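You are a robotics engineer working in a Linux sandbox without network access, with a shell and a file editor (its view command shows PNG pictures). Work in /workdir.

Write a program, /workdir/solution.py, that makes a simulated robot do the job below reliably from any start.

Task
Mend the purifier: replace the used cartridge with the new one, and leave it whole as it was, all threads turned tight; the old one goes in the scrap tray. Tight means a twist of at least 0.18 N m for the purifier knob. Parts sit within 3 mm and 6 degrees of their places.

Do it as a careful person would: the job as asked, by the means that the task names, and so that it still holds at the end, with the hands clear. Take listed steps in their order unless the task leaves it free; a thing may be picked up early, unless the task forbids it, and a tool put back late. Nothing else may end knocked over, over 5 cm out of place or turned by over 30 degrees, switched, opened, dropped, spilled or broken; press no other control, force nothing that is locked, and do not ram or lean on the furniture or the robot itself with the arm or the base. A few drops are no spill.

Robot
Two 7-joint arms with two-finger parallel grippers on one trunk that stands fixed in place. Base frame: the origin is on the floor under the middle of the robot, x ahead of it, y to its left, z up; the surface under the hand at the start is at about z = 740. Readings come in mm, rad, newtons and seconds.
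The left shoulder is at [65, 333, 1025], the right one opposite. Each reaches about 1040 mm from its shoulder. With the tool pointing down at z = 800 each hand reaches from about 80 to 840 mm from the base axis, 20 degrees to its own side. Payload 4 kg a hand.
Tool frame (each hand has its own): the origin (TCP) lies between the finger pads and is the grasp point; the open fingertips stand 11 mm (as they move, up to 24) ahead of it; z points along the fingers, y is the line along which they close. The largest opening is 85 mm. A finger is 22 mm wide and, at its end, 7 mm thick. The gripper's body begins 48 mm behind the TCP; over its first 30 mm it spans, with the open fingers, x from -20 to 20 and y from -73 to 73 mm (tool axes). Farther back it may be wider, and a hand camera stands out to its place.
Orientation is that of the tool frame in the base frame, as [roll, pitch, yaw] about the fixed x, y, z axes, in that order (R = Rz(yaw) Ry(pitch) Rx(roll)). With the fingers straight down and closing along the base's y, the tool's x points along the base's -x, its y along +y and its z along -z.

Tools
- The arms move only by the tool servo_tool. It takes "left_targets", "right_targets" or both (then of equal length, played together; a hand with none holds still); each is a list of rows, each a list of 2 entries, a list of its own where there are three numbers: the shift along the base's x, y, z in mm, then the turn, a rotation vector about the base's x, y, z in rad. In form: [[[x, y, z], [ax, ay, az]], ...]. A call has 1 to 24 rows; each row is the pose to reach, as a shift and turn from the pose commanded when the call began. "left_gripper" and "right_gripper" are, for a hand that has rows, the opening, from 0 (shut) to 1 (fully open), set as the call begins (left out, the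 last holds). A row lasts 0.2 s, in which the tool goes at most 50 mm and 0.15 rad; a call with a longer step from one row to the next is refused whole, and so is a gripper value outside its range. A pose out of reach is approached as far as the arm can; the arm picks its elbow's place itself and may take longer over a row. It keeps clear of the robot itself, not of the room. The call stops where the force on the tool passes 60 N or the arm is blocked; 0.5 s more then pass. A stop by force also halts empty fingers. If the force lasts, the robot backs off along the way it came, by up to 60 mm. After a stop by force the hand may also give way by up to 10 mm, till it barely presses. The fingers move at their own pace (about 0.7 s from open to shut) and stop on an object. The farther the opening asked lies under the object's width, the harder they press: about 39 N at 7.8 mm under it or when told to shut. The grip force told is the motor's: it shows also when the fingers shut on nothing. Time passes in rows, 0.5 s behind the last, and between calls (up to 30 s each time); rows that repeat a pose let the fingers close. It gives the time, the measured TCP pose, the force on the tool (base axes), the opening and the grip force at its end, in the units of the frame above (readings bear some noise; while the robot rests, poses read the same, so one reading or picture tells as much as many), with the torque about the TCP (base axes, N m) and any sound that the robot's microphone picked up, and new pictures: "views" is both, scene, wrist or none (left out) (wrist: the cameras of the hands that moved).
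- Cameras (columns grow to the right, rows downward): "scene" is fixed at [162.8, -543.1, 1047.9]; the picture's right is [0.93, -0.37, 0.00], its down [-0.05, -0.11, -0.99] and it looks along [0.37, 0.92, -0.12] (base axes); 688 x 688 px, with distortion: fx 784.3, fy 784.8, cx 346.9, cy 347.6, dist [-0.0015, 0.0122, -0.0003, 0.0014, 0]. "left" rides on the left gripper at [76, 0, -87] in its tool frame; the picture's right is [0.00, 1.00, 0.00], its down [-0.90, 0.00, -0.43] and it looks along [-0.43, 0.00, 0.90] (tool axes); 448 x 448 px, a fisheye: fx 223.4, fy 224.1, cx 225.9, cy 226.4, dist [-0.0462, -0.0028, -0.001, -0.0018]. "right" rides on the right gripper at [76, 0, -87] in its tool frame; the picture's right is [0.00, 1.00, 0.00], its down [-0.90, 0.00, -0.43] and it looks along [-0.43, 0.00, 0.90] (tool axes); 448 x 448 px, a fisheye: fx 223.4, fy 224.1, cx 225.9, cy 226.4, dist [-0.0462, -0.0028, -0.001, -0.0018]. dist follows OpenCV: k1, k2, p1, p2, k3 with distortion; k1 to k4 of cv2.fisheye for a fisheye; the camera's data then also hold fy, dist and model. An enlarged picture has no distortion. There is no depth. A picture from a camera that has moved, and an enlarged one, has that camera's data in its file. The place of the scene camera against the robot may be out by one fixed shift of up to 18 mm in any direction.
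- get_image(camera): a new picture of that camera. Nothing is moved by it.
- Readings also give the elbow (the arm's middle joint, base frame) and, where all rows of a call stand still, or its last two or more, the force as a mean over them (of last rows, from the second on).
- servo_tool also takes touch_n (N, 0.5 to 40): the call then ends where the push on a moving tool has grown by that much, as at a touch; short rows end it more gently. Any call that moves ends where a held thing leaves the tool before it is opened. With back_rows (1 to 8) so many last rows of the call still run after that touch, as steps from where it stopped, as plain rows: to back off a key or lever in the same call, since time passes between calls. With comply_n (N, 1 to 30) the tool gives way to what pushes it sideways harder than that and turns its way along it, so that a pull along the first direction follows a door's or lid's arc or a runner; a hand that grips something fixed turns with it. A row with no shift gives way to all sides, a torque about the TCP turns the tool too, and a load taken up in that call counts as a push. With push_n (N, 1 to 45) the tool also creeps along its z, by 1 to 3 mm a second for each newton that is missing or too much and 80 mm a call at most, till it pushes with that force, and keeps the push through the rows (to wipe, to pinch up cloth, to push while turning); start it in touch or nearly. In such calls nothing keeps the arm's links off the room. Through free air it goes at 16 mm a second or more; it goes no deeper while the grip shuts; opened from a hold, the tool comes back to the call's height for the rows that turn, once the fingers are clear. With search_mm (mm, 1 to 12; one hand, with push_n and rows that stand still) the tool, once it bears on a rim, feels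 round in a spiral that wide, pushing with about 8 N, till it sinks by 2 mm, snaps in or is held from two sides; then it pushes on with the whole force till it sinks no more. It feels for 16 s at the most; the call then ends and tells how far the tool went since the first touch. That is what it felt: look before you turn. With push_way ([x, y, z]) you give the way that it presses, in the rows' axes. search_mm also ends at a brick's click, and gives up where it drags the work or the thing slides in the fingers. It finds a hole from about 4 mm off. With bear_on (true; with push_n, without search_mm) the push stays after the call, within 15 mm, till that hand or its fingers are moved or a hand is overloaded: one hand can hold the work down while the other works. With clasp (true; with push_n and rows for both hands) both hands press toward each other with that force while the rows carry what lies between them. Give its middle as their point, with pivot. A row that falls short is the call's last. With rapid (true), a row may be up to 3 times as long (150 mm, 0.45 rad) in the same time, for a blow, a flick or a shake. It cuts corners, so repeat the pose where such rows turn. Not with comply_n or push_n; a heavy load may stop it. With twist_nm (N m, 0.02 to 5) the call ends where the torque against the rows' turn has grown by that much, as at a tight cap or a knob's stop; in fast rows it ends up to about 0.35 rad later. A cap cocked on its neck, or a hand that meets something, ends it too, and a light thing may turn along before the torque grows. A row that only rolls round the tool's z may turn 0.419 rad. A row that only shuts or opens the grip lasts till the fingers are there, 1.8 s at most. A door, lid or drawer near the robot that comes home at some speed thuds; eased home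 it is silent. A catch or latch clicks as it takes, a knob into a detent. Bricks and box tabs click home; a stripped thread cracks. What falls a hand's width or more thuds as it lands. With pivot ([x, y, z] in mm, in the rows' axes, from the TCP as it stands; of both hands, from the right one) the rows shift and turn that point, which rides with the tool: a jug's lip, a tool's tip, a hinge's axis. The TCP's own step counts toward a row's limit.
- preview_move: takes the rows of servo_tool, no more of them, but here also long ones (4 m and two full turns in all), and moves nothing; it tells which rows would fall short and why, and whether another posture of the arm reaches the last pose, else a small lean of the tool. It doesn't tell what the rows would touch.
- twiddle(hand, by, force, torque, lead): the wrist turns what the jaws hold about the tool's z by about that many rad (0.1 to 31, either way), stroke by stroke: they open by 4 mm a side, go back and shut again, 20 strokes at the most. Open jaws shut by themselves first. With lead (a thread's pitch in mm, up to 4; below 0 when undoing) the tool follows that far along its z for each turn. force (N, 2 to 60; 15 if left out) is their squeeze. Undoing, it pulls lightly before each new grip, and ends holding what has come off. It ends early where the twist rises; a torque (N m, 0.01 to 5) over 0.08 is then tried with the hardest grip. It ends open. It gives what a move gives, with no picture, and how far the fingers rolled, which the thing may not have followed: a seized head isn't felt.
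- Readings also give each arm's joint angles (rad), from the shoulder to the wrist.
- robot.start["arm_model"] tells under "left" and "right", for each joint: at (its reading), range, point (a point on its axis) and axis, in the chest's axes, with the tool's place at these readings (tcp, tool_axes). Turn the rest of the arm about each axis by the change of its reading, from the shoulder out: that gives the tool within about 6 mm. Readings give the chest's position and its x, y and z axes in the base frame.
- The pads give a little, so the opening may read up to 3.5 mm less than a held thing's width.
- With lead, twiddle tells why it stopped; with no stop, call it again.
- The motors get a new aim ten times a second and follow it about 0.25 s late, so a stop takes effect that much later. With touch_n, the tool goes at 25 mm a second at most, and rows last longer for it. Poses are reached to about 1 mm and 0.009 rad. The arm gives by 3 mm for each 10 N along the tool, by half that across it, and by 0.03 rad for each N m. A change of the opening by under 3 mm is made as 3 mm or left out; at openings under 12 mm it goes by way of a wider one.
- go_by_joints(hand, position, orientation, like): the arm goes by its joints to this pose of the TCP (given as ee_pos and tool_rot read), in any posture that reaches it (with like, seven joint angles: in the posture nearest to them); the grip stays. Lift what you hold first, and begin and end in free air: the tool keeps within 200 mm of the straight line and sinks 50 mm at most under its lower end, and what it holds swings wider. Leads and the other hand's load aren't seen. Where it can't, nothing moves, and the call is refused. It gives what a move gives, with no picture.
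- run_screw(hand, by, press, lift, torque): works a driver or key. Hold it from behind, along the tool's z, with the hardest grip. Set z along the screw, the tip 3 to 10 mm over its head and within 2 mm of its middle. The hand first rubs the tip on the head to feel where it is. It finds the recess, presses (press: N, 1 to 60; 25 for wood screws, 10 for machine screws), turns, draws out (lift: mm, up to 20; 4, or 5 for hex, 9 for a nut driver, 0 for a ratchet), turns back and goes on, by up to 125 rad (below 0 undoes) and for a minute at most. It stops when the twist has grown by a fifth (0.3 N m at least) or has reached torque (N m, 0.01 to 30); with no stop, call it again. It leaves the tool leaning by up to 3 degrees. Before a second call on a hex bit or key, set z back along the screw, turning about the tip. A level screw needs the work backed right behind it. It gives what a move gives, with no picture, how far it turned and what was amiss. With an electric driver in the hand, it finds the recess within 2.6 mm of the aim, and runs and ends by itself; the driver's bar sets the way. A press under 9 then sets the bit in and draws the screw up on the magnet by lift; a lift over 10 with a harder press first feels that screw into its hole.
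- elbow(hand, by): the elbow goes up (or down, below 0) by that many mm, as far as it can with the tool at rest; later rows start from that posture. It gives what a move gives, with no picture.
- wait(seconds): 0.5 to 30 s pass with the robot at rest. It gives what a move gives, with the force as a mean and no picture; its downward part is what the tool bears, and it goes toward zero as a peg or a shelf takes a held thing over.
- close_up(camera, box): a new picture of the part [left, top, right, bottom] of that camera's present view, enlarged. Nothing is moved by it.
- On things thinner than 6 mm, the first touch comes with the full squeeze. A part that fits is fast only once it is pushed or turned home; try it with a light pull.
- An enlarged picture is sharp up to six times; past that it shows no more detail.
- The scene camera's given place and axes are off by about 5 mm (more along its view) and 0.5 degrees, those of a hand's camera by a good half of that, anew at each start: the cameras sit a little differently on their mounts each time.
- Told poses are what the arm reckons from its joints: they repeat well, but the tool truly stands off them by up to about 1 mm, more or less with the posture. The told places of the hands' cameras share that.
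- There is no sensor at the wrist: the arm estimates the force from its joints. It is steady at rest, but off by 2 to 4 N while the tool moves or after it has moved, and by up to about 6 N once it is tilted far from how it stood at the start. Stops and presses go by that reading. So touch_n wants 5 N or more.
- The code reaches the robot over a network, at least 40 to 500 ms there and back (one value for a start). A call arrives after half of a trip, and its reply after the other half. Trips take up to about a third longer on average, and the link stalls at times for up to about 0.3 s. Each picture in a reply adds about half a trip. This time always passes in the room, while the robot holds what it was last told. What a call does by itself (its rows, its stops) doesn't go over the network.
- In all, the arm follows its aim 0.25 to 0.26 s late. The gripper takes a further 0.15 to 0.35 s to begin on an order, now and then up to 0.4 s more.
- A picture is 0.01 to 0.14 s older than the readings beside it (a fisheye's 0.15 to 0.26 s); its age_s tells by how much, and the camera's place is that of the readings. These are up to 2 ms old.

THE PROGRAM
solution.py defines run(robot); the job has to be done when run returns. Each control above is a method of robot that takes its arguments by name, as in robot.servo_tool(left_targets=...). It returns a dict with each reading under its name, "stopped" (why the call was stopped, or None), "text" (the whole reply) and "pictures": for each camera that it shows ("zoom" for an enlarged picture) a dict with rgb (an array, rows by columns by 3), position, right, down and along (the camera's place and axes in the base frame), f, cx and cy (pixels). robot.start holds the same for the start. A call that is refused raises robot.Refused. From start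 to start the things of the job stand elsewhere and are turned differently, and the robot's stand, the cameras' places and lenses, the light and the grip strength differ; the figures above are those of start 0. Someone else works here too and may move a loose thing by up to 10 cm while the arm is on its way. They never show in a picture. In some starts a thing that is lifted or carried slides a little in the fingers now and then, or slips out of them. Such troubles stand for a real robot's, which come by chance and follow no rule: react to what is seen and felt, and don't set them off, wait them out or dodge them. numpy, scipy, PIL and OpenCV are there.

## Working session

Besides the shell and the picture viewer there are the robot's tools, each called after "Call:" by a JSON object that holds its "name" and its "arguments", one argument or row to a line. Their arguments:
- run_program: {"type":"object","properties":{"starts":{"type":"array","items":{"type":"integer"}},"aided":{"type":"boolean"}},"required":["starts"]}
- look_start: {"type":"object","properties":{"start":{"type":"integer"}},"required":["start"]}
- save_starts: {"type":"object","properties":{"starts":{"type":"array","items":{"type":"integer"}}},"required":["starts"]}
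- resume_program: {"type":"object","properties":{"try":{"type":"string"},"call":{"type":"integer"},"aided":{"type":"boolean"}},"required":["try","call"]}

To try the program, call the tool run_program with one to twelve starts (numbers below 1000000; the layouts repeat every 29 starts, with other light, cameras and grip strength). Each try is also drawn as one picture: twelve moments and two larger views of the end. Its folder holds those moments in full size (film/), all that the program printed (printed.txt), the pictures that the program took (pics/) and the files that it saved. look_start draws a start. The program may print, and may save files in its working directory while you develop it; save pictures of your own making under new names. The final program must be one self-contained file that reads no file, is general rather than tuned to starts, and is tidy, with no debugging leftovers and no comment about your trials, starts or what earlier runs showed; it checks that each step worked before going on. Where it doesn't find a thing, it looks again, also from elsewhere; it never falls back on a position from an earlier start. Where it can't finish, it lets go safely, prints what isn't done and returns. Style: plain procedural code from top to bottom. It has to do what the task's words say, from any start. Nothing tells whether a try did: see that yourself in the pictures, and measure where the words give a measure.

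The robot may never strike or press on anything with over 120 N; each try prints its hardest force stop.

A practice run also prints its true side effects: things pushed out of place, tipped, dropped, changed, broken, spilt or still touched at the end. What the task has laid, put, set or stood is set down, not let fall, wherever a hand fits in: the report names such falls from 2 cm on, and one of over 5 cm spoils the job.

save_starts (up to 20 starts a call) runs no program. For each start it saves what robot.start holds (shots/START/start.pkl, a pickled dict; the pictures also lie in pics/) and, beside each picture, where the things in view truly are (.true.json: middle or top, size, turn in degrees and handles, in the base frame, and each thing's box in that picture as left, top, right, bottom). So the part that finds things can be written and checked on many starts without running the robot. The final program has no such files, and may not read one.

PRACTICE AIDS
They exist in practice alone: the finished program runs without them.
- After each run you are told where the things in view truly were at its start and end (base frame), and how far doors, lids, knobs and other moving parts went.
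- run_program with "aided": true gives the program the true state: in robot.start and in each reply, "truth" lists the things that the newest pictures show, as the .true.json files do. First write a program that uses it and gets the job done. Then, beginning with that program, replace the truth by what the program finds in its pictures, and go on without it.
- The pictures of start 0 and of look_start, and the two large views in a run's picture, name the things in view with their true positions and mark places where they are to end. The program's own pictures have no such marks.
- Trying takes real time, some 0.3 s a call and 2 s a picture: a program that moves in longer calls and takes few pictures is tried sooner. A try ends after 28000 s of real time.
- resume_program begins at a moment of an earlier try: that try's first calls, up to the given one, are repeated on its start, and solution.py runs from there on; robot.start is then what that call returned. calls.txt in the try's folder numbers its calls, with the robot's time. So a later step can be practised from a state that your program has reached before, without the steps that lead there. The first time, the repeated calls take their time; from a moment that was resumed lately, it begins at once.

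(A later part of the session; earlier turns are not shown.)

View /workdir/dev/a.png

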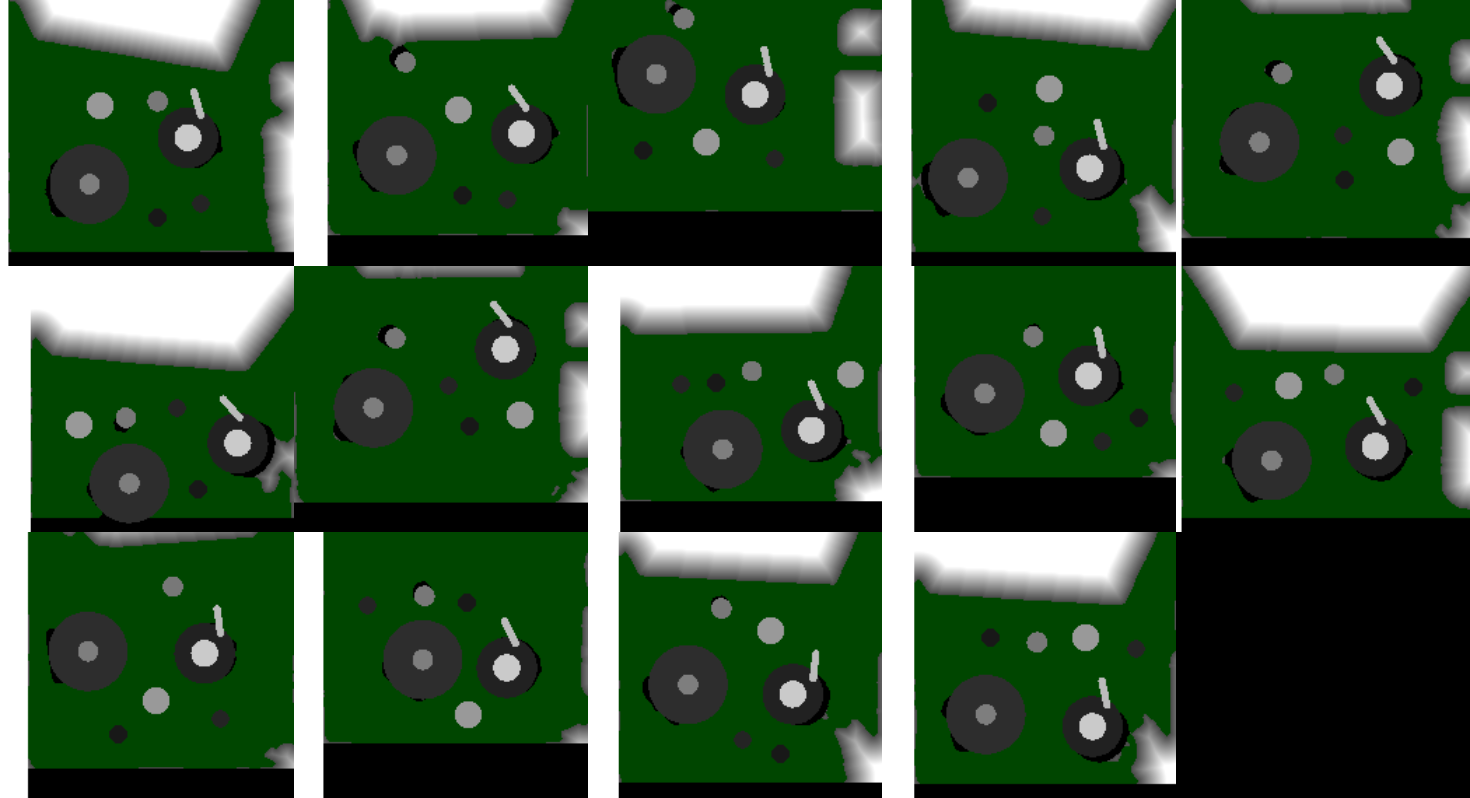

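```bash
cd /workdir && ls dev runs | head -100 && wc -l dev/p1.py dev/p2.py && cat dev/build.sh && cat dev/hooks.py
```

```text
dev:
a.png
b.png
build.sh
e1.py
e2.py
e3.py
e4.py
e5.py
e6.py
e7.py
hooks.py
lg.sh
lib.py
m_left_0.png
m_left_12.png
m_left_24.png
m_scene_0.png
m_scene_12.png
m_scene_24.png
mont.py
p1.py
p1_b.py
p1_old.py
p2.py
p2_b.py
p2_old.py
sol.py
summ.py
t1.py
t10.py
t11.py
t12.py
t2.py
t3.py
t4.py
t5.py
t6.py
t7.py
t8.py
t9.py
v1.py
v2.py
v3.py
v4.py
v5.py
x1.py
x2.py
x3.py

runs:
002_start1
004_start1
005_start0
006_start0
007_start0
008_start0
009_start0
010_start1
010_start27
010_start6
010_start7
011_start11
011_start14
011_start16
011_start2
011_start27
011_start6
012_start0
012_start1
012_start11
012_start2
012_start27
012_start6
013_start0
013_start16
013_start27
013_start6
014_start0
014_start16
014_start27
014_start3
014_start4
014_start6
015_start0
015_start16
016_start0
016_start16
017_start31
017_start45
018_start33
018_start34
018_start37
018_start38
018_start39
018_start41
018_start42
018_start44
  383 dev/p1.py
  640 dev/p2.py
 1023 total
#!/bin/bash
# build.sh [clean | extra files]
cd /workdir; cat dev/p1.py dev/p2.py > dev/sol.py
if [ "$1" = clean ]; then cp dev/sol.py solution.py; else cat dev/sol.py dev/hooks.py "$@" > solution.py; fi
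python3 -c "import ast;ast.parse(open('solution.py').read())" && wc -l solution.py


# ================= development hooks (not part of the final program)
import pickle as _pk, time as _tm, traceback as _tb
np.set_printoptions(precision=2, suppress=True, linewidth=220)
_LOG, _REC, _ST = [], [], dict(n=0, truth={}, clock=0)
_TN = {KNOB: 'purifier knob', HOUSING: 'purifier housing', RING: 'seal ring', USED: 'used cartridge', NEW: 'new cartridge', FOOT: 'purifier foot', TRAY: 'scrap tray'}
def _log(*a):
    _LOG.append(f"{_ST['n']:3d} {_ST['clock']:6.1f} " + ' '.join(str(x) for x in a))
class _Robot:
    def __init__(s, r): s.r = r; s.start = r.start; s.Refused = r.Refused
    def __getattr__(s, k):
        def f(**kw):
            r = getattr(s.r, k)(**kw); _ST['n'] += 1
            T = {t['name']: t for t in r.get('truth', []) if 'centre' in t}
            if r.get('pictures'): _ST['truth'] = T
            if 'left_ee_pos' in r:
                _ST['clock'] = r['clock']; _ST['tcp'] = (r['left_ee_pos'], r['left_tool_rot'], r['left_gripper_width'])
                ex = [l[:150].split('; the commanded')[0].replace('the force on the tool changed by as much as was asked', 'TOUCH') for l in r['text'].split('\n') if l and not l.startswith(('clock', 'left_', 'right_', 'chest', 'left joints allow', 'right joints allow'))]
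                o = {a: b for a, b in kw.items() if 'targets' not in a and a != 'hand'}
                _log('   ', k[:5], len(kw.get('left_targets', [])), o or '', r['left_ee_pos'], r['left_tool_rot'], 'F', r['left_force'], 'Tz', r['left_torque'][2], 'w', r['left_gripper_width'], r['left_gripper_force'], 'j7', r['left_joint angles'][6], 'el', r['left_elbow'], ex or '')
            return r
        return f
def _true(name):
    t = _ST['truth'].get(_TN[name])
    return None if t is None else (np.array(list(t['centre'][:2]) + [t['foot_top_z'][1]], float), t['tilt'], t['yaw'])
def _wrap(fn, show):
    g = globals()[fn]
    def w(*a, **k):
        try: r = g(*a, **k)
        except Exception as e:
            _log(fn, 'raised', type(e).__name__, e); raise
        show(r, *a, **k); return r
    globals()[fn] = w
def _fit(r, picture, name, top, axes, shifts, tilts=(0.0,), held=False):
    t = _true(name); p = top + axes @ r[0][:3]
    _log('  fit', name, 'held' if held else '', r[0], 'share %.2f' % r[1], 'at', p, 'err', None if t is None else (p - t[0], t[1]))
    _REC.append(dict(n=_ST['n'], pic=picture, tcp=_ST.get('tcp'), name=name, top=top, axes=axes, tilts=tilts, held=held, res=r, true=t))
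_wrap('fit_rims', _fit)
_wrap('best_match', lambda r, pics, looks, cells: len(looks[-1][1]) != 8 and _log('  match', len(pics), looks[0][0], looks[-1][0], cells.sum(), '->', r[0], '%.2f' % r[1]))
_FISH = []
_wrap('take_picture', lambda r, job: _FISH.append(dict(n=_ST['n'], shot=r, held=job.held, built=list(job.built), places=dict(job.places), tint=getattr(job, 'tint', None), truth=dict(_ST['truth']), tcp=_ST['tcp'])))
_wrap('locate', lambda r, job, name, st: _log('LOCATE', name, r, 'true', _true(name)))
_wrap('solve_mount', lambda r, *a: _log('MOUNT', r[0][:3], r[0][3:] * 1000, r[1], 'miss %.2f' % r[2]))
_wrap('choose_stance', lambda r, job, top, name, *a: _log('STANCE', name, top, np.array(r)))
_wrap('see_between_fingers', lambda r, job, name, lean: _log('HOLD', name, r[0], '%.3f' % r[1]))
_wrap('survey', lambda r, job: _log('SURVEY', job.places, 'front', job.front, 'wall', job.wall, 'spout %.0f' % np.degrees(job.spout), 'true', {n: _true(n) for n in job.places}))
_wrap('bring', lambda r, job, name, goal: _log('BROUGHT', name, goal, {n: _true(n) for n in (name, FOOT)}))
_wrap("go", lambda *a, **k: None)
def _tk(r, job):
    job.robot.get_image(camera='left'); k = _true(KNOB); f = _true(FOOT)
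    if k and f: _log('TIGHT rel', (k[2] - f[2] + 180) % 360 - 180, k, f)
_wrap('tighten_knob', _tk)
_wrap('find_lying', lambda r, pics, name, cells: _log('LYING', name, r[0], '%.0f %.2f' % (np.degrees(r[1]), r[2]), _ST['truth'].get(_TN[name])))
_wrap('see_lying', lambda r, job, name, pics: _log('TOP toward %.0f' % np.degrees(r[1])))
_wrap('parking_pose', lambda r, job, name, z, leans: _log('PARK', name, r))
_wrap('tip_up', lambda r, *a: _log('TIPPED'))
_wrap('run_knob_down', lambda r, job: _tk(r, job))
_run = run
def run(robot):
    try: _run(_Robot(robot))
    except Exception: print(_tb.format_exc()[-900:]); _log(_tb.format_exc())
    open('log.txt', 'w').write('\n'.join(_LOG) + '\n'); _pk.dump(_REC, open('rec.pkl', 'wb')); _pk.dump(_FISH, open('fish.pkl', 'wb'))
```

```bash
cd /workdir && cat dev/p1.py
```

```text
"""Replace the cartridge of the water purifier.

The left hand takes the purifier apart (knob, housing, seal ring, used cartridge), stands the
used cartridge in the scrap tray and builds the purifier up again round the new one. Every thing
is measured with the hand's camera just before it is taken or built upon.

Lengths are in mm, angles in rad. A thing's place is the middle of its top. A pose of the hand is
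[x, y, z, heading, lean]: the heading is the way from the TCP to the camera seen from above, the
lean tips the fingers from straight down toward that way.
"""
from collections import namedtuple
from contextlib import suppress
from types import SimpleNamespace

import cv2
import numpy as np
from scipy import ndimage
from scipy.optimize import least_squares
from scipy.spatial.transform import Rotation

# ---------------------------------------------------------------- the robot and the things

TABLE = 740.0
UP = np.array([0.0, 0.0, 1.0])
SHOULDER = np.array([65.0, 333.0, 1025.0])
ARM_SPAN = (340.0, 715.0)               # shoulder to wrist, with a little to spare
HAND_LENGTH = 310.0                     # wrist to TCP
CAMERA = np.array([76.0, 0.0, -87.0])   # in the tool frame
ROD_TOP = TABLE + 135.0
TRAVEL = ROD_TOP + 22.0                 # nothing that the hand carries hangs lower on the way
TRAY_FLOOR = 4.0
PITCH = 1.25
THREAD = 7.0                            # a loose knob rests this far over its seat
TIGHT = 0.18                            # N m
TIP = -0.7                              # the lean at which the hand takes a part to tip it up

# One half of the hand behind its fingers, as boxes in the tool frame: body, camera, plug, wrist.
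HAND = [[(-20, 20), (0, 74), (-80, -48)], [(30, 102), (0, 25), (-110, -72)],
        [(-72, -20), (0, 30), (-120, -78)], [(-55, 55), (0, 55), (-250, -130)]]
MARGINS = np.array([0, 6, 12, 18, 27])

KNOB, HOUSING, RING = "knob", "housing", "seal ring"
USED, NEW, FOOT, TRAY = "used cartridge", "new cartridge", "foot", "scrap tray"

# seat: its top over the table when built in; grip: the TCP's height over its top when held
Part = namedtuple("Part", "radius height seat grip colour")
PARTS = {
    KNOB: Part(18.5, 24.0, 148.0, 1.5, "dark"),
    HOUSING: Part(29.0, 102.0, 124.0, -8.0, "white"),
    RING: Part(19.0, 16.0, 118.0, 8.5, "blue"),
    USED: Part(22.0, 80.0, 102.0, -7.0, "tan"),
    NEW: Part(22.0, 80.0, 102.0, -7.0, "white"),
    FOOT: Part(65.0, 22.0, 22.0, None, "white"),
    TRAY: Part(85.0, 30.0, None, None, "red"),
}

# Circular edges: radius, depth under the top, and which side of them the camera sees.
CARTRIDGE_RIMS = [(22.0, 0.7, "far"), (21.3, 0.0, "near"), (22.0, 7.3, "near"), (12.2, 0.0, "all"), (10.0, 2.5, "far")]
RIMS = {
    KNOB: [(18.7, 6.0, "far"), (18.7, 7.3, "near"), (18.7, 24.0, "near")],
    HOUSING: [(29.0, 0.4, "far"), (28.6, 0.0, "near"), (29.1, 24.3, "near"), (29.1, 32.3, "near"), (4.7, 0.0, "all")],
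    RING: [(19.0, 0.7, "far"), (18.3, 0.0, "near"), (19.0, 15.5, "near"), (6.4, 0.0, "all")],
    USED: CARTRIDGE_RIMS,
    NEW: CARTRIDGE_RIMS,
    FOOT: [(65.0, 8.0, "all")],
}

# Colours on circles round a thing's place: colour, radius, and the share of the circle it needs.
LOOKS = {
    KNOB: [("dark", 7, 0.6), ("dark", 14, 0.7), ("not dark", 24, 0.6)],
    HOUSING: [("white", 13, 0.7), ("white", 24, 0.7)],
    RING: [("blue", 11, 0.7), ("blue", 16, 0.8), ("not blue", 25, 0.6)],
    USED: [("tan", 15, 0.7), ("tan", 19, 0.7), ("not tan", 28, 0.5)],
    NEW: [("dark", 7, 0.5), ("white", 15, 0.8), ("white", 19, 0.8)],
    FOOT: [("not table", 25, 0.6), ("not table", 42, 0.6), ("white", 52, 0.5), ("table", 72, 0.6)],
    TRAY: [("red", 35, 0.6), ("red", 45, 0.8), ("red", 52, 0.8), ("not red", 90, 0.9)],
}

# The middle line of the spout: outward from the rod, to the left of that, height over the table.
BEND = np.linspace(0.0, np.pi, 13)
SPOUT = np.stack([55 + 18.5 * (1 - np.cos(BEND)), 19 * (1 - np.cos(BEND)), 95 + 26 * np.sin(BEND)], 1)

# The map of the table: one point for each cell.
CELL = 3.0
GRID = np.stack(np.meshgrid(np.arange(150, 1000, CELL), np.arange(-200, 680, CELL), indexing="ij"), -1)


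class Setback(Exception):
    """A step went wrong; it may be tried again."""


class Stuck(Exception):
    """The job can't be finished."""


def at_height(xy, z):
    xy = np.asarray(xy, float)[..., :2]
    return np.concatenate([xy, np.full(xy.shape[:-1] + (1,), float(z))], -1)


def circle(count):
    angles = np.linspace(0, 2 * np.pi, count, endpoint=False)
    return np.stack([np.cos(angles), np.sin(angles), np.zeros(count)], 1)


def lattice(*spans):
    """All combinations of the values in the spans, as rows."""
    return np.stack(np.meshgrid(*spans), -1).reshape(-1, len(spans)).astype(float)


def way(angle):
    return np.array([np.cos(angle), np.sin(angle), 0.0])


def cells_near(points, radius):
    return np.any([np.linalg.norm(GRID - point[:2], axis=-1) < radius for point in points], 0)


def tool_axes(heading, lean):
    return Rotation.from_euler("yz", [-lean, heading]).as_matrix() @ np.diag([1.0, -1.0, -1.0])


def spout_line(foot, angle):
    return at_height(foot, TABLE) + Rotation.from_euler("z", angle).apply(SPOUT)


# ---------------------------------------------------------------- pictures

def remounted(picture, mount):
    """The picture with its camera shifted by mount[:3] and turned by mount[3:], in its own axes."""
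    axes = np.stack([picture["right"], picture["down"], picture["along"]], 1)
    right, down, along = (axes @ Rotation.from_rotvec(mount[3:]).as_matrix()).T
    return dict(picture, position=picture["position"] + axes @ mount[:3], right=right, down=down, along=along)


def project(picture, points):
    """Pixels of points in a fisheye or an enlarged picture."""
    rays = points - picture["position"]
    x, y, z = rays @ picture["right"], rays @ picture["down"], rays @ picture["along"]
    if picture.get("model") == "fisheye":
        across = np.hypot(x, y) + 1e-9
        angle = np.minimum(np.arctan2(across, z), 1.6)
        scale = angle * np.polyval(np.append(picture["dist"][::-1], 1.0), angle ** 2) / across
    else:
        scale = 1 / z
    return np.stack([picture["cx"] + picture["f"] * x * scale,
                     picture["cy"] + picture.get("fy", picture["f"]) * y * scale], -1)


def sample(image, pixels):
    """The image's values at pixels given as a table of [column, row]."""
    return cv2.remap(image, pixels.astype(np.float32), None, cv2.INTER_LINEAR)


def tones(picture):
    """Per pixel, in logarithms: red over green, blue over green, and brightness."""
    log = np.log(cv2.GaussianBlur(picture["rgb"].astype(np.float32), (0, 0), 1.0) + 8)
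    return np.dstack([log[..., 0] - log[..., 1], log[..., 2] - log[..., 1], log.mean(2)])


def table_tint(pictures):
    """The table's two colour tones: the commonest ones where the work lies."""
    x, y = GRID[..., 0], GRID[..., 1]
    points = at_height(GRID[(x > 400) & (x < 620) & (y > 60) & (y < 440)], TABLE)[None]
    seen = np.concatenate([sample(tones(p), project(p, points))[0, :, :2] for p in pictures])
    tint = np.median(seen, 0)
    for _ in range(3):
        tint = np.median(seen[np.linalg.norm(seen - tint, axis=1) < 0.06], 0)
    return tint


def colour_masks(picture, tint, hidden):
    """Which pixels have which colour. hidden: outlines, as points in space, of what blocks the view."""
    tone = tones(picture)
    red, blue = tone[..., 0] - tint[0], tone[..., 1] - tint[1]
    paleness = (0.05 * red + 0.12 * blue) / 0.0169     # 0 on the table, 1 on white and grey things
    off_hue = np.abs(0.92 * red - 0.38 * blue)
    rows, columns = np.indices(red.shape)
    seen = (np.hypot(columns - picture["cx"], rows - picture["cy"]) < 0.48 * len(rows)).astype(np.uint8)
    for points in hidden:
        cv2.fillConvexPoly(seen, cv2.convexHull(project(picture, points).astype(np.int32)), 0)
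    green = (paleness < 0.5) & (paleness > -2) & (off_hue < 0.07) & (seen > 0)
    light = tone[..., 2] - np.median(tone[..., 2][green if green.any() else seen > 0])
    grey = (off_hue < 0.2) & (paleness > -0.3) & (paleness < 2.6)
    masks = {
        "seen": seen > 0,
        "table": green & (light > -1.0),
        "white": grey & (paleness > 0.4) & (light > -0.4),
        "dark": (grey & (light < -0.35)) | ((light < -1.0) & (red < 0.4) & (red > -0.3)),
        "blue": (red < 0.1) & (blue - red > 0.28),
        "tan": (red > 0.12) & (red < 0.45) & (blue < -0.15),
        "red": red > 0.5,
    }
    masks["ground"] = masks["table"] | masks["red"]
    return {name: (mask & (seen > 0)).astype(np.float32) for name, mask in masks.items()}


def on_circles(looks, z):
    """Looks with points in place of their radii."""
    return [(colour, radius * circle(16) + z * UP, share) for colour, radius, share in looks]


def lying_looks(name, angle):
    """The colours in and round a part that lies on its side, along the angle."""
    part = PARTS[name]
    half, spread = part.height / 2, np.linspace(-1, 1, 4)
    inside = lattice((half - 3) * spread, (part.radius - 3) * spread)
    beside = lattice((half - 3) * spread, [-part.radius - 5, part.radius + 5])
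    beyond = lattice([-1.1 * half - 5, 1.1 * half + 5], (part.radius - 3) * spread)
    looks = [(part.colour, inside, 0.6), ("not ground", inside, 0.8), ("ground", beside, 0.4), ("ground", beyond, 0.4)]
    turn = Rotation.from_euler("z", angle)
    return [(colour, turn.apply(at_height(xy, TABLE + part.radius)), share) for colour, xy, share in looks]


def match(pictures, looks, xy):
    """How well (0 to 1, a little more for a full match) the looks fit at the places xy."""
    score, fullness = np.ones(len(xy)), np.zeros(len(xy))
    for colour, offsets, share in looks:
        points = at_height(xy, 0)[:, None] + offsets
        hits, seen = 0.0, 0.0
        for picture in pictures:
            pixels = project(picture, points)
            hits = hits + sample(picture["masks"][colour.replace("not ", "")], pixels).sum(1)
            seen = seen + sample(picture["masks"]["seen"], pixels).sum(1)
        part = (seen - hits if colour.startswith("not ") else hits) / np.maximum(seen, 0.75 * len(offsets))
        score *= np.minimum(part / share, 1)
        fullness += part / len(looks)
    return score * (0.8 + 0.25 * fullness)


def best_match(pictures, looks, cells):
    """The place among the map's cells where the looks fit best, and its score."""
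    xy = GRID[::2, ::2][cells[::2, ::2]]
    if not len(xy):
        return np.zeros(2), 0.0
    steps = np.linspace(-0.35, 0.35, 33) * max(np.abs(offsets[:, :2]).max() for _, offsets, _ in looks)
    near = xy[np.argmax(match(pictures, looks, xy))] + lattice(steps, steps)
    score = match(pictures, looks, near)
    return np.average(near, 0, np.maximum(score - score.max() + 0.05, 0)), score.max()


def find_lying(pictures, name, cells):
    """Where among the cells a part lies on its side: its middle, the angle of its axis, the score."""
    angles = np.radians(np.arange(0, 180, 7.5))
    places, scores = zip(*(best_match(pictures, lying_looks(name, angle), cells) for angle in angles))
    middle = places[np.argmax(scores)]
    weights = np.maximum(np.array(scores) - max(scores) + 0.03, 0) * (np.linalg.norm(places - middle, axis=1) < 15)
    return at_height(middle, TABLE + PARTS[name].radius), np.angle(weights @ np.exp(2j * angles)) / 2, max(scores)


def map_table(pictures):
    """The cells of the map where the bare table shows, the x of its front edge, the y of the wall."""
    pixels = [project(p, at_height(GRID, TABLE)) for p in pictures]
    votes = sum(sample(p["masks"]["table"], at) for p, at in zip(pictures, pixels))
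    seen = sum(sample(p["masks"]["seen"], at) for p, at in zip(pictures, pixels))
    free = (votes > np.maximum(0.4 * seen, 0.5)).astype(np.uint8)
    labels, _ = ndimage.label(ndimage.binary_opening(cv2.medianBlur(free, 5), iterations=2))
    free = labels == 1 + np.argmax(np.bincount(labels.ravel(), minlength=2)[1:])
    x, y = GRID[..., 0], GRID[..., 1]
    front = np.median(np.where(free, x, np.inf).min(0)[free.sum(0) > 60])
    wall = np.median(np.where(free, y, -np.inf).max(1)[free.sum(1) > 80])
    return free & (x >= front) & (y <= wall), front, wall


def spout_angle(pictures, foot):
    """The way in which the spout stands: where its bend shows as a line on any ground."""
    angles = np.radians(np.arange(0, 360, 2.0))
    lines = np.stack([spout_line(foot, angle)[2:] for angle in angles])
    chords = lines[:, -1:] - lines[:, :1]
    side = np.cross(UP, chords / np.linalg.norm(chords, axis=-1, keepdims=True)) * 9
    score = np.zeros(len(angles))
    for picture in pictures:
        tone = tones(picture) * np.float32([3, 3, 1])
        middle, left, right = (sample(tone, project(picture, lines + k * side)) for k in (0, 1, -1))
        ridge = np.minimum(np.linalg.norm(middle - left, axis=-1), np.linalg.norm(middle - right, axis=-1))
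        ridge = np.clip(ridge - 0.5 * np.linalg.norm(left - right, axis=-1), 0, 0.3)
        score += (ridge * sample(picture["masks"]["seen"], project(picture, lines))).sum(1)
    return angles[np.argmax(ndimage.gaussian_filter1d(score, 1.0, mode="wrap"))]


def rim_points(name, camera, held):
    """Points on those rims of a thing that a camera sees (in the thing's axes), and their tangents."""
    around = circle(72)
    if held:
        around = around[np.abs(around[:, 1]) < 0.93]     # the pads hide the rest
    points, tangents = [], []
    for radius, depth, side in RIMS[name]:
        facing = around @ camera > radius
        shown = around[{"all": facing | ~facing, "near": facing, "far": ~facing}[side]][::1 if radius > 8 else 2]
        points.append(radius * shown + depth * UP)
        tangents.append(np.cross(UP, shown))
    return np.concatenate(points), np.concatenate(tangents)


def edge_field(picture, scale):
    """The picture's gradients as xx, 2xy and yy, in units of its grain. scale: pixels to the mm."""
    image = np.log(cv2.GaussianBlur(picture["rgb"].astype(np.float32), (0, 0), max(1.0, 0.2 * scale)) + 25)
    dx, dy = cv2.Sobel(image, -1, 1, 0), cv2.Sobel(image, -1, 0, 1)
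    field = np.dstack([(dx * dx).sum(2), 2 * (dx * dy).sum(2), (dy * dy).sum(2)])
    return field / (np.median(field[..., 0] + field[..., 2]) + 1e-6)


def edge_strength(field, pixels, normals):
    weights = np.stack([normals[..., 0] ** 2, normals[..., 0] * normals[..., 1], normals[..., 1] ** 2], -1)
    return np.sqrt(np.maximum((sample(field, pixels) * weights).sum(-1), 0))


def fit_rims(picture, name, top, axes, shifts, tilts=(0.0,), held=False):
    """Fit a thing's rims to the edges in an enlarged picture.

    The thing is sought at top + axes @ shift, upright along -axes[:, 2] but for a tilt about
    axes[:, 1]; shifts and tilts are the first guesses. A held thing's tilt is fitted too.
    Returns [shift, tilt] and the share of the rims that lies on an edge.
    """
    camera = tool_axes(0, np.mean(tilts)) @ axes.T @ (picture["position"] - top) * [1, -1, -1]
    points, tangents = rim_points(name, camera, held)
    scale = picture["f"] / np.linalg.norm(top - picture["position"])
    field, free = edge_field(picture, scale), 4 if held else 3

    def pixels(shift, tilt, model=points):
        turned = model * [1, -1, -1] @ tool_axes(0, tilt)
        return project(picture, top + (turned + shift) @ axes.T)

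    def normals(shift, tilt):
        along = pixels(shift, tilt, points + 0.01 * tangents) - pixels(shift, tilt)
        return along[:, ::-1] * [1, -1] / np.linalg.norm(along, axis=1, keepdims=True)

    def refine(found):
        for band in (1.2, 0.8, 0.5, 0.5):
            normal, steps = normals(found[:3], found[3]), np.linspace(-band, band, 31) * scale
            lines = pixels(found[:3], found[3])[:, None] + normal[:, None] * steps[:, None]
            strength = edge_strength(field, lines, normal[:, None])
            peak = np.argmax(strength, 1)
            marks = lines[np.arange(len(lines)), peak]
            clear = (strength.max(1) > 2) & (peak > 0) & (peak < len(steps) - 1)
            if clear.sum() < 12:
                return found, 0.0

            def misses(values):
                values = np.append(values, found[free:])
                return ((pixels(values[:3], values[3]) - marks) * normal).sum(1)[clear] / scale

            found[:free] = least_squares(misses, found[:free], loss="cauchy", f_scale=0.15,
                                         x_scale=[1, 1, 3, 0.03][:free], max_nfev=15).x
        return found, np.sum(np.abs(misses(found[:free])) < 0.3) / len(points)

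    # For the rough search, faint and strong edges count alike.
    even = field / (cv2.GaussianBlur(field[..., 0] + field[..., 2], (0, 0), scale) + 9)[..., None]
    even = cv2.GaussianBlur(even, (0, 0), 0.35 * scale)
    guesses = np.concatenate([np.column_stack([shifts, np.full(len(shifts), tilt)]) for tilt in tilts])
    scores = np.concatenate([edge_strength(even, pixels(shifts[:, None], tilt), normals(np.zeros(3), tilt)).mean(1)
                             for tilt in tilts])
    return max((refine(guess) for guess in guesses[np.argsort(-scores)[:5]]), key=lambda fit: fit[1])


def fit_standing(picture, name, guess):
    """The top of an upright thing near guess as its rims show it, and the share of them that fits."""
    steps, axes = np.linspace(-10, 10, 31), tool_axes(0, 0)
    found, share = fit_rims(picture, name, guess, axes, lattice(steps, steps, [-8, -4, 0, 4, 8]))
    return guess + axes @ found[:3], share


def on_level(picture, point, z):
    """Where the ray from the camera through the point meets the height z."""
    ray = point - picture["position"]
    return picture["position"] + ray * (z - picture["position"][2]) / ray[2]


def solve_mount(views, z):
    """The error of the camera's mount from views (picture, fitted point) of one point at height z."""
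    marks = [project(picture, point) for picture, point in views]

    def misses(values):
        point = at_height(values[6:], z)
        errors = [(project(remounted(picture, values[:6]), point) - mark)
                  * np.linalg.norm(point - picture["position"]) / picture["f"]
                  for (picture, _), mark in zip(views, marks)]
        return np.concatenate(errors + [0.15 * values[:6] / [2.5, 2.5, 2.5, 0.005, 0.005, 0.005]])

    start = np.append(np.zeros(6), np.mean([point[:2] for _, point in views], 0))
    solution = least_squares(misses, start, x_scale=[1, 1, 1, 0.005, 0.005, 0.005, 1, 1])
    return solution.x[:6], at_height(solution.x[6:], z), np.abs(solution.fun[:-6]).max()
```

```bash
cd /workdir && cat dev/p2.py | head -420
```

```text
# ---------------------------------------------------------------- moving the hand

def tool_frame(job):
    """The TCP's position and the tool's axes, as last read."""
    axes = Rotation.from_euler("xyz", job.reading["left_tool_rot"]).as_matrix()
    return np.array(job.reading["left_ee_pos"], float), axes


def bearing(point):
    """The way from the shoulder to the point: at this heading the wrist has room to both sides."""
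    return np.arctan2(point[1] - SHOULDER[1], point[0] - SHOULDER[0])


def hand_pose(job):
    """The hand's pose as last read; the wrist's roll tells which way round its heading is wound."""
    position, axes = tool_frame(job)
    rough = bearing(position) - job.reading["left_joint angles"][6]
    heading = rough + (np.arctan2(axes[0, 1], -axes[1, 1]) - rough + np.pi) % (2 * np.pi) - np.pi
    return np.append(position, [heading, np.arcsin(axes[2, 0])])


def with_height(pose, z):
    return np.concatenate([pose[:2], [z], pose[3:]])


def move(job, pose, step=40.0, **options):
    """Go straight toward the pose, by step mm a row. Returns why the hand stopped, or None."""
    for _ in range(4):
        start, (position, axes) = hand_pose(job), tool_frame(job)
        change = pose - start
        count = int(max(np.linalg.norm(change[:3]) / step, np.linalg.norm(change[3:]) / 0.11)) + 1
        path = start + np.outer(np.arange(1, count + 1)[:23] / count, change)
        rows = [[(p[:3] - position).tolist(), Rotation.from_matrix(tool_axes(*p[3:]) @ axes.T).as_rotvec().tolist()]
                for p in path]
        job.reading = job.robot.servo_tool(left_targets=rows + rows[-1:], **options)
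        if job.reading["stopped"] or count <= 23:
            break
    if job.held and not holds(job, job.held):
        raise Setback(f"the {job.held} slipped out of the fingers")
    return job.reading["stopped"]


def go(job, pose, **options):
    """Go to the pose through free air."""
    for _ in range(2):
        stopped = move(job, pose, **options)
        miss = hand_pose(job) - pose
        if stopped or abs(job.reading["left_force"][2]) > 15:
            raise Setback(f"the hand met something on its way ({stopped})")
        if np.linalg.norm(miss[:3]) < 3 and np.linalg.norm(miss[3:]) < 0.04:
            return
    raise Setback("the hand didn't reach its pose")


def feel_down(job, pose, step=5.0, force=7.0):
    """Go toward the pose till the hand meets something. Returns the height that is left."""
    for _ in range(4):
        before = hand_pose(job)[2]
        if not move(job, pose, step, touch_n=force) or before - hand_pose(job)[2] < 1.0:
            break
    return hand_pose(job)[2] - pose[2]


def set_fingers(job, width):
    job.reading = job.robot.servo_tool(left_targets=[[[0, 0, 0], [0, 0, 0]]], left_gripper=min(width / 85, 1.0))


def holds(job, name):
    return (abs(job.reading["left_gripper_width"] - 2 * PARTS[name].radius + 1) < 3.5
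            and job.reading["left_gripper_force"] > 10)


def travel_height(name):
    """The TCP's height on the way, with that part in the hand or with none."""
    return TRAVEL + max(28.0, PARTS[name].height + PARTS[name].grip if name else 0.0)


def rise(job):
    pose = hand_pose(job)
    if pose[2] < travel_height(job.held) - 3:
        go(job, with_height(pose, travel_height(job.held)), step=20.0)


# ---------------------------------------------------------------- choosing poses and spots

def place_of(job, name):
    return at_height(job.places[FOOT], TABLE + PARTS[name].seat) if name in job.built else job.places[name]


def cells_of_things(job, margin):
    return np.any([cells_near([place], PARTS[name].radius + margin) for name, place in job.places.items()], 0)


def reliefs(job, spared=()):
    """How high things may stand within each of the MARGINS, but for those at the spared places.

    What is neither bare table nor a known thing is taken to rise steeply from its edge.
    """
    unknown = ~job.free & ~cells_of_things(job, 15)
    heights = np.where(unknown, 45 + 2 * CELL * ndimage.distance_transform_edt(unknown), 0.0)
    heights[GRID[..., 0] < job.front] = 0.0
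    heights[GRID[..., 1] > job.wall] = 500.0
    things = [(spout_line(job.places[FOOT], job.spout), 8.0, TABLE + SPOUT[:, 2].max() + 4),
              ([job.places[FOOT]], PARTS[HOUSING].radius, ROD_TOP)]
    things += [([place], PARTS[name].radius, place[2]) for name, place in job.places.items()]
    for points, radius, top in things:
        cells = cells_near(points, radius)
        heights[cells] = np.maximum(heights[cells], top - TABLE)
    for place in spared:
        heights[cells_near([place], PARTS[HOUSING].radius + 4)] = 0.0
    return np.stack([ndimage.maximum_filter(heights, 2 * int(margin / CELL) + 1) for margin in MARGINS])


def hand_outline(name):
    """Points all through the hand that is open round the part, the fingers' ends first."""
    inner = PARTS[name].radius + 10
    boxes = [[(-11, 11), (inner, inner + 12), (-10, 21)]] + [[(-16, 16), (inner, inner + 28), (-45, -12)]] + HAND
    halves = [lattice(*(np.linspace(low, high, int((high - low) / 15) + 2) for low, high in box)) for box in boxes]
    points = [np.concatenate([half, half * [1, -1, 1]]) for half in halves]
    return points[0], np.concatenate(points[1:])


def view_pose(point, z, heading, lean):
    """The pose at the height z that puts the camera straight over the point."""
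    return np.append(at_height(point - tool_axes(heading, lean) @ CAMERA, z), [heading, lean])


def awkwardness(job, heights, outline, pose):
    """What speaks against coming down into the pose: tight reach, near things, a setback there."""
    axes = tool_axes(*pose[3:])
    places = [pose[:3], at_height(pose, travel_height(HOUSING if pose[2] > TABLE + 60 else KNOB))]
    if 0 <= pose[4] < 0.5:
        places.append(view_pose(pose[:3], travel_height(job.held), *pose[3:])[:3])
    spans = np.linalg.norm(places - HAND_LENGTH * axes[:, 2] - SHOULDER, axis=1)
    turn = abs(pose[3] - bearing(pose))
    if spans.min() < ARM_SPAN[0] or spans.max() > ARM_SPAN[1] or turn > 2.5:
        return np.inf
    tips, body = (np.concatenate([place + points @ axes.T for place in places[::2]]) for points in outline)
    tips[:, 2] = np.maximum(tips[:, 2], TABLE + 20)      # they may come near the bare table
    points = np.concatenate([tips, body])
    cells = np.clip(((points[:, :2] - GRID[0, 0]) / CELL).round().astype(int), 0, np.array(GRID.shape[:2]) - 1)
    gap = np.maximum(points[:, 2] - TABLE - heights[:, cells[:, 0], cells[:, 1]], MARGINS[:, None] - 4).min()
    setbacks = sum(np.linalg.norm((pose - other) * [1, 1, 0, 100, 100]) < 60 for other in job.setbacks)
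    return 30 * np.exp(-gap / 7) + turn + 5 * setbacks


def choose_stance(job, top, name, leans=(0.0, 0.15, 0.3, 0.45)):
    """Heading and lean for handling the part with its top there."""
    heights, outline, point = reliefs(job, [top]), hand_outline(name), top + PARTS[name].grip * UP
    stances = lattice(bearing(top) + np.arange(-1.6, 1.9, 0.1), leans)
    costs = [awkwardness(job, heights, outline, np.append(point, stance)) + 20 * abs(stance[1]) for stance in stances]
    if np.isinf(min(costs)):
        raise Stuck(f"the {name} is out of reach")
    return stances[np.argmin(costs)]


def parking_pose(job, name, z, leans):
    """A pose over a free spot of the table where the hand has room at all these leans; it has the first."""
    taken = cells_near(spout_line(job.places[FOOT], job.spout), 25.0) | cells_of_things(job, 5)
    room = CELL * ndimage.distance_transform_edt(job.free & ~taken)
    usable = (room > PARTS[name].radius + 12) & (np.linalg.norm(GRID - SHOULDER[:2], axis=-1) < 650)
    drawback = 0.3 * np.maximum(75 - room, 0) + 0.012 * np.linalg.norm(GRID - job.places[FOOT][:2], axis=-1)
    heights, outline, options = reliefs(job), hand_outline(name), []
    while usable.any() and len(options) < 500:
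        best = np.argmin(drawback[usable])
        spot = at_height(GRID[usable][best], z)
        for heading in bearing(spot) + np.arange(-1.6, 1.9, 0.2):
            poses = [np.append(spot, [heading, lean]) for lean in leans]
            cost = drawback[usable][best] + sum(awkwardness(job, heights, outline, pose) for pose in poses)
            options.append((cost, poses[0]))
        usable &= ~cells_near([spot], 25)
    cost, pose = min(options, key=lambda option: option[0], default=(np.inf, None))
    if np.isinf(cost):
        raise Stuck(f"the table has no free spot for the {name}")
    return pose


# ---------------------------------------------------------------- finding things

def take_picture(job):
    """A picture from the hand, and the outlines of the hand and its load in it."""
    picture = remounted(job.robot.get_image(camera="left")["pictures"]["left"], job.mount)
    outlines = [lattice([-20, 14], np.linspace(-75, 75, 7), [-80, -30, 24])]
    if job.held:
        part = PARTS[job.held]
        outlines.append(np.concatenate([(part.radius + 4) * circle(12) + (part.grip + depth) * UP
                                        for depth in (0, part.height + 4)]))
    position, axes = tool_frame(job)
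    return picture, [position + outline @ axes.T for outline in outlines]


def with_masks(job, picture, outlines):
    return dict(picture, masks=colour_masks(picture, job.tint, outlines))


def enlarge(job, point, radius):
    """An enlarged picture of what lies within the radius of the point."""
    position, axes = tool_frame(job)
    local = (point - position) @ axes
    half = np.clip(job.lens["f"] * radius / np.linalg.norm(local - CAMERA), 38, 150)
    middle = np.clip(project(job.lens, local), half, len(job.lens["rgb"]) - half)
    box = [int(value) for value in np.append(middle - half, middle + half)]
    return remounted(job.robot.close_up(camera="left", box=box)["pictures"]["zoom"], job.mount)


def looks_of(job, name):
    """The colours by which a thing is known where it now stands."""
    z = job.places[name][2]
    looks = on_circles(LOOKS[name], z)
    if name == FOOT and job.built:
        looks += on_circles(LOOKS[job.built[-1]], TABLE + PARTS[job.built[-1]].seat)
    elif name not in (FOOT, TRAY):
        looks += on_circles([("ground", PARTS[name].radius + gap, 0.6) for gap in (7, 16)], z)
    return looks


def look_down(job, point, stance):
    """A picture with the camera straight over the point."""
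    go(job, view_pose(point, travel_height(job.held), *stance))
    return [with_masks(job, *take_picture(job))]


def survey(job):
    """Look over the table from four places, others each time: map it and note where the things stand."""
    rise(job)
    shots = []
    shift = np.array([[0, 0, 0, 0, 0], [-45, -50, 0, 0, 0], [-45, 45, 0, 0.4, 0]])[job.surveys % 3]
    job.surveys += 1
    for x, y in ((460, 300), (620, 300), (620, 130), (460, 130)):
        go(job, shift + [x, y, 1060.0, 0.0, 0.0])
        shots.append(take_picture(job))
    job.tint = table_tint([picture for picture, _ in shots])
    pictures = [with_masks(job, *shot) for shot in shots]
    job.free, job.front, job.wall = map_table(pictures)
    job.lost = []
    for name, place in job.places.items():
        for reach in (130, 1500):
            xy, score = best_match(pictures, looks_of(job, name), cells_near([place], reach))
            if score > 0.75:
                job.places[name] = at_height(xy, place[2])
                break
        else:
            job.lost.append(name)
    job.spout = spout_angle(pictures, job.places[FOOT])
    return pictures


def locate(job, name, stance):
    """Measure where a thing stands, with the camera straight over it."""
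    base = FOOT if name in job.built else name
    for _ in range(3):
        expected = job.places[base]
        xy, score = best_match(look_down(job, expected, stance), looks_of(job, base), cells_near([expected], 40))
        if score < 0.6:
            break
        job.places[base] = at_height(xy, expected[2])
        if np.linalg.norm(xy - expected[:2]) > 15:
            continue
        if name == TRAY:
            return job.places[TRAY]
        guess = place_of(job, name)
        picture = enlarge(job, guess, PARTS[name].radius + 18)
        top, share = fit_standing(picture, name, guess)
        if share > 0.45 and abs(top[2] - guess[2]) < 15:
            top = on_level(picture, top, guess[2])
            job.places[base] = at_height(top, expected[2])
            return top
    raise Setback(f"the {name} doesn't show where it was")


def calibrate(job):
    """Find how the camera truly sits on the hand, from views of the knob from several sides."""
    ahead = bearing(job.places[FOOT])
    knob = locate(job, KNOB, [ahead, 0.0])
    views, low = [], travel_height(None)
    for turn, back, z in ((0.0, 1, low), (0.0, 1, low + 60), (-1.3, 0, low), (0.0, 0, low),
                          (0.9, 0, low), (1.8, 0, low), (1.8, 0, low + 60)):
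        offset = back * tool_axes(ahead + turn, 0.0) @ CAMERA
        go(job, np.append(at_height(knob - offset, z), [ahead + turn, 0.0]))
        picture = enlarge(job, knob - 12 * UP, 42.0)
        top, share = fit_standing(picture, KNOB, knob)
        if share > 0.6:
            views.append((picture, top - 10 * UP))
    if len(views) < 6:
        raise Setback("the knob doesn't show clearly")
    mount, _, miss = solve_mount(views, knob[2] - 10)
    if miss > 1.0:
        raise Setback("the views of the knob don't agree")
    job.mount = job.mount + mount


def see_between_fingers(job, name, lean):
    """Where the part's top is in the tool frame, and the lean at which the part stands upright."""
    position, axes = tool_frame(job)
    expected = tool_axes(0, lean).T @ (-PARTS[name].grip * UP)
    top = position + axes @ expected
    picture = enlarge(job, top + axes[:, 2] * 8, PARTS[name].radius + 20)
    shifts = 0.8 * lattice(range(-10, 11), range(-5, 6), range(-15, 16, 2))
    found, share = fit_rims(picture, name, top, axes, shifts, lean + 0.05 * np.arange(-2, 3), held=True)
    if share < 0.45:
        raise Setback(f"the {name} doesn't show between the fingers")
    return expected + found[:3], found[3]


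# ---------------------------------------------------------------- the steps

def reach_round(job, name, stance):
    """Bring the open fingers down on both sides of the part."""
    part = PARTS[name]
    pose = np.append(locate(job, name, stance) + part.grip * UP, stance)
    go(job, with_height(pose, travel_height(None)), left_gripper=min((2 * part.radius + 22) / 85, 1.0))
    go(job, with_height(pose, pose[2] - part.grip + 30))
    if feel_down(job, pose) > 3:
        raise Setback(f"the fingers met something over the {name}")
    job.hold, job.lean = see_between_fingers(job, name, stance[1])
    offset = tool_axes(*stance) @ job.hold + part.grip * UP
    if np.linalg.norm(offset[:2]) > 4 or abs(offset[2]) > 14:
        raise Setback(f"the {name} isn't in the middle of the fingers")
    return pose


def note_held(job, name):
    job.held = name
    if name in job.built:
        job.built.remove(name)
    else:
        del job.places[name]


def pick_up(job, name):
    reach_round(job, name, choose_stance(job, place_of(job, name), name))
    set_fingers(job, 0.0)
    if not holds(job, name):
        raise Setback(f"the fingers didn't shut on the {name}")
    note_held(job, name)
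    rise(job)


def unscrew_knob(job):
    """Turn the knob off its thread and lift it."""
    pose = reach_round(job, KNOB, [bearing(job.places[FOOT]) - 1.2, 0.0])
    for turns in range(2, 14, 2):
        job.reading = job.robot.twiddle(hand="left", by=-4 * np.pi, force=20, lead=-PITCH)
        if holds(job, KNOB):
            note_held(job, KNOB)
            return rise(job)
        if job.reading["stopped"]:
            break
        go(job, np.append(pose[:3] + min(turns * PITCH, THREAD) * UP, [hand_pose(job)[3], 0.0]))
    raise Setback("the knob didn't come off")


def seat_for(job, name, goal):
    """Where the held part's top is to end, looked at afresh, and the heading to bring it there."""
    part = PARTS[name]
    if goal is not None:
        top = at_height(job.places[goal], TABLE + (part.seat if goal == FOOT else part.height + TRAY_FLOOR))
        stance = choose_stance(job, top, name, [job.lean])
        return at_height(locate(job, goal, stance), top[2]), stance[0]
    pose = parking_pose(job, name, TABLE + part.height + part.grip, [job.lean])
    bare = on_circles([("table", radius, 0.9) for radius in np.arange(5, part.radius + 12, 8)], TABLE)
    if match(look_down(job, pose[:3], pose[3:]), bare, pose[None]) < 0.9:
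        raise Setback(f"the spot for the {name} is taken")
    return at_height(pose, TABLE + part.height), pose[3]


def put_down(job, name, goal):
    """Lower the held part onto the rod (goal FOOT), into the tray or (goal None) onto the table."""
    part = PARTS[name]
    top, heading = seat_for(job, name, goal)
    on_thread = name == KNOB and goal == FOOT
    if on_thread:
        top = top + THREAD * UP

    def pose_at(z):
        return np.append(at_height(top, z) - tool_axes(heading, job.lean) @ job.hold, [heading, job.lean])

    go(job, with_height(pose_at(top[2]), travel_height(name)))
    job.hold, job.lean = see_between_fingers(job, name, job.lean)
    clear = (ROD_TOP + 6 if goal == FOOT else TABLE + 16) + part.height
    go(job, with_height(pose_at(top[2]), travel_height(name)))
    go(job, pose_at(clear), step=25.0)
    if goal == FOOT:
        go(job, pose_at(clear))
    if feel_down(job, pose_at(top[2] + 4)) > 3 and goal == FOOT:
        job.reading = job.robot.servo_tool(left_targets=[[[0, 0, 0], [0, 0, 0]]] * 3, push_n=8, search_mm=4,
                                           push_way=[0, 0, -1])
        top = at_height(tool_frame(job)[0] + tool_frame(job)[1] @ job.hold, top[2])
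        feel_down(job, pose_at(top[2] + 4))
    miss = feel_down(job, pose_at(top[2] - 9), step=1.5) - 9
    if not -8 < miss < (3 if goal == FOOT else 7):
        raise Setback(f"the {name} didn't come to rest where it should ({miss:.0f} mm off)")
    job.held = None
    job.done.add((name, goal))
    if goal == FOOT:
        job.built.append(name)
    else:
        job.places[name] = top
    if not on_thread:
        set_fingers(job, 2 * part.radius + 20)
        rise(job)


def run_knob_down(job):
    """Turn the knob down its thread till it meets the housing."""
    if not holds(job, KNOB) or abs(job.lean) > 0.04:
        set_fingers(job, 60.0)
        rise(job)
        reach_round(job, KNOB, [bearing(job.places[FOOT]), 0.0])
    seat = place_of(job, KNOB) + PARTS[KNOB].grip * UP
    for turns in range(2, 10, 2):
        job.reading = job.robot.twiddle(hand="left", by=4 * np.pi, force=20, torque=0.08, lead=PITCH)
        if job.reading["stopped"]:
            break
        go(job, np.append(seat + max(THREAD - turns * PITCH, 0) * UP, [hand_pose(job)[3], 0.0]))
    go(job, np.append(seat, [bearing(seat) + 0.4, 0.0]), left_gripper=60 / 85)
    if see_between_fingers(job, KNOB, 0.0)[0][2] < PARTS[KNOB].grip - THREAD / 2:
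        job.done.remove((KNOB, FOOT))
```

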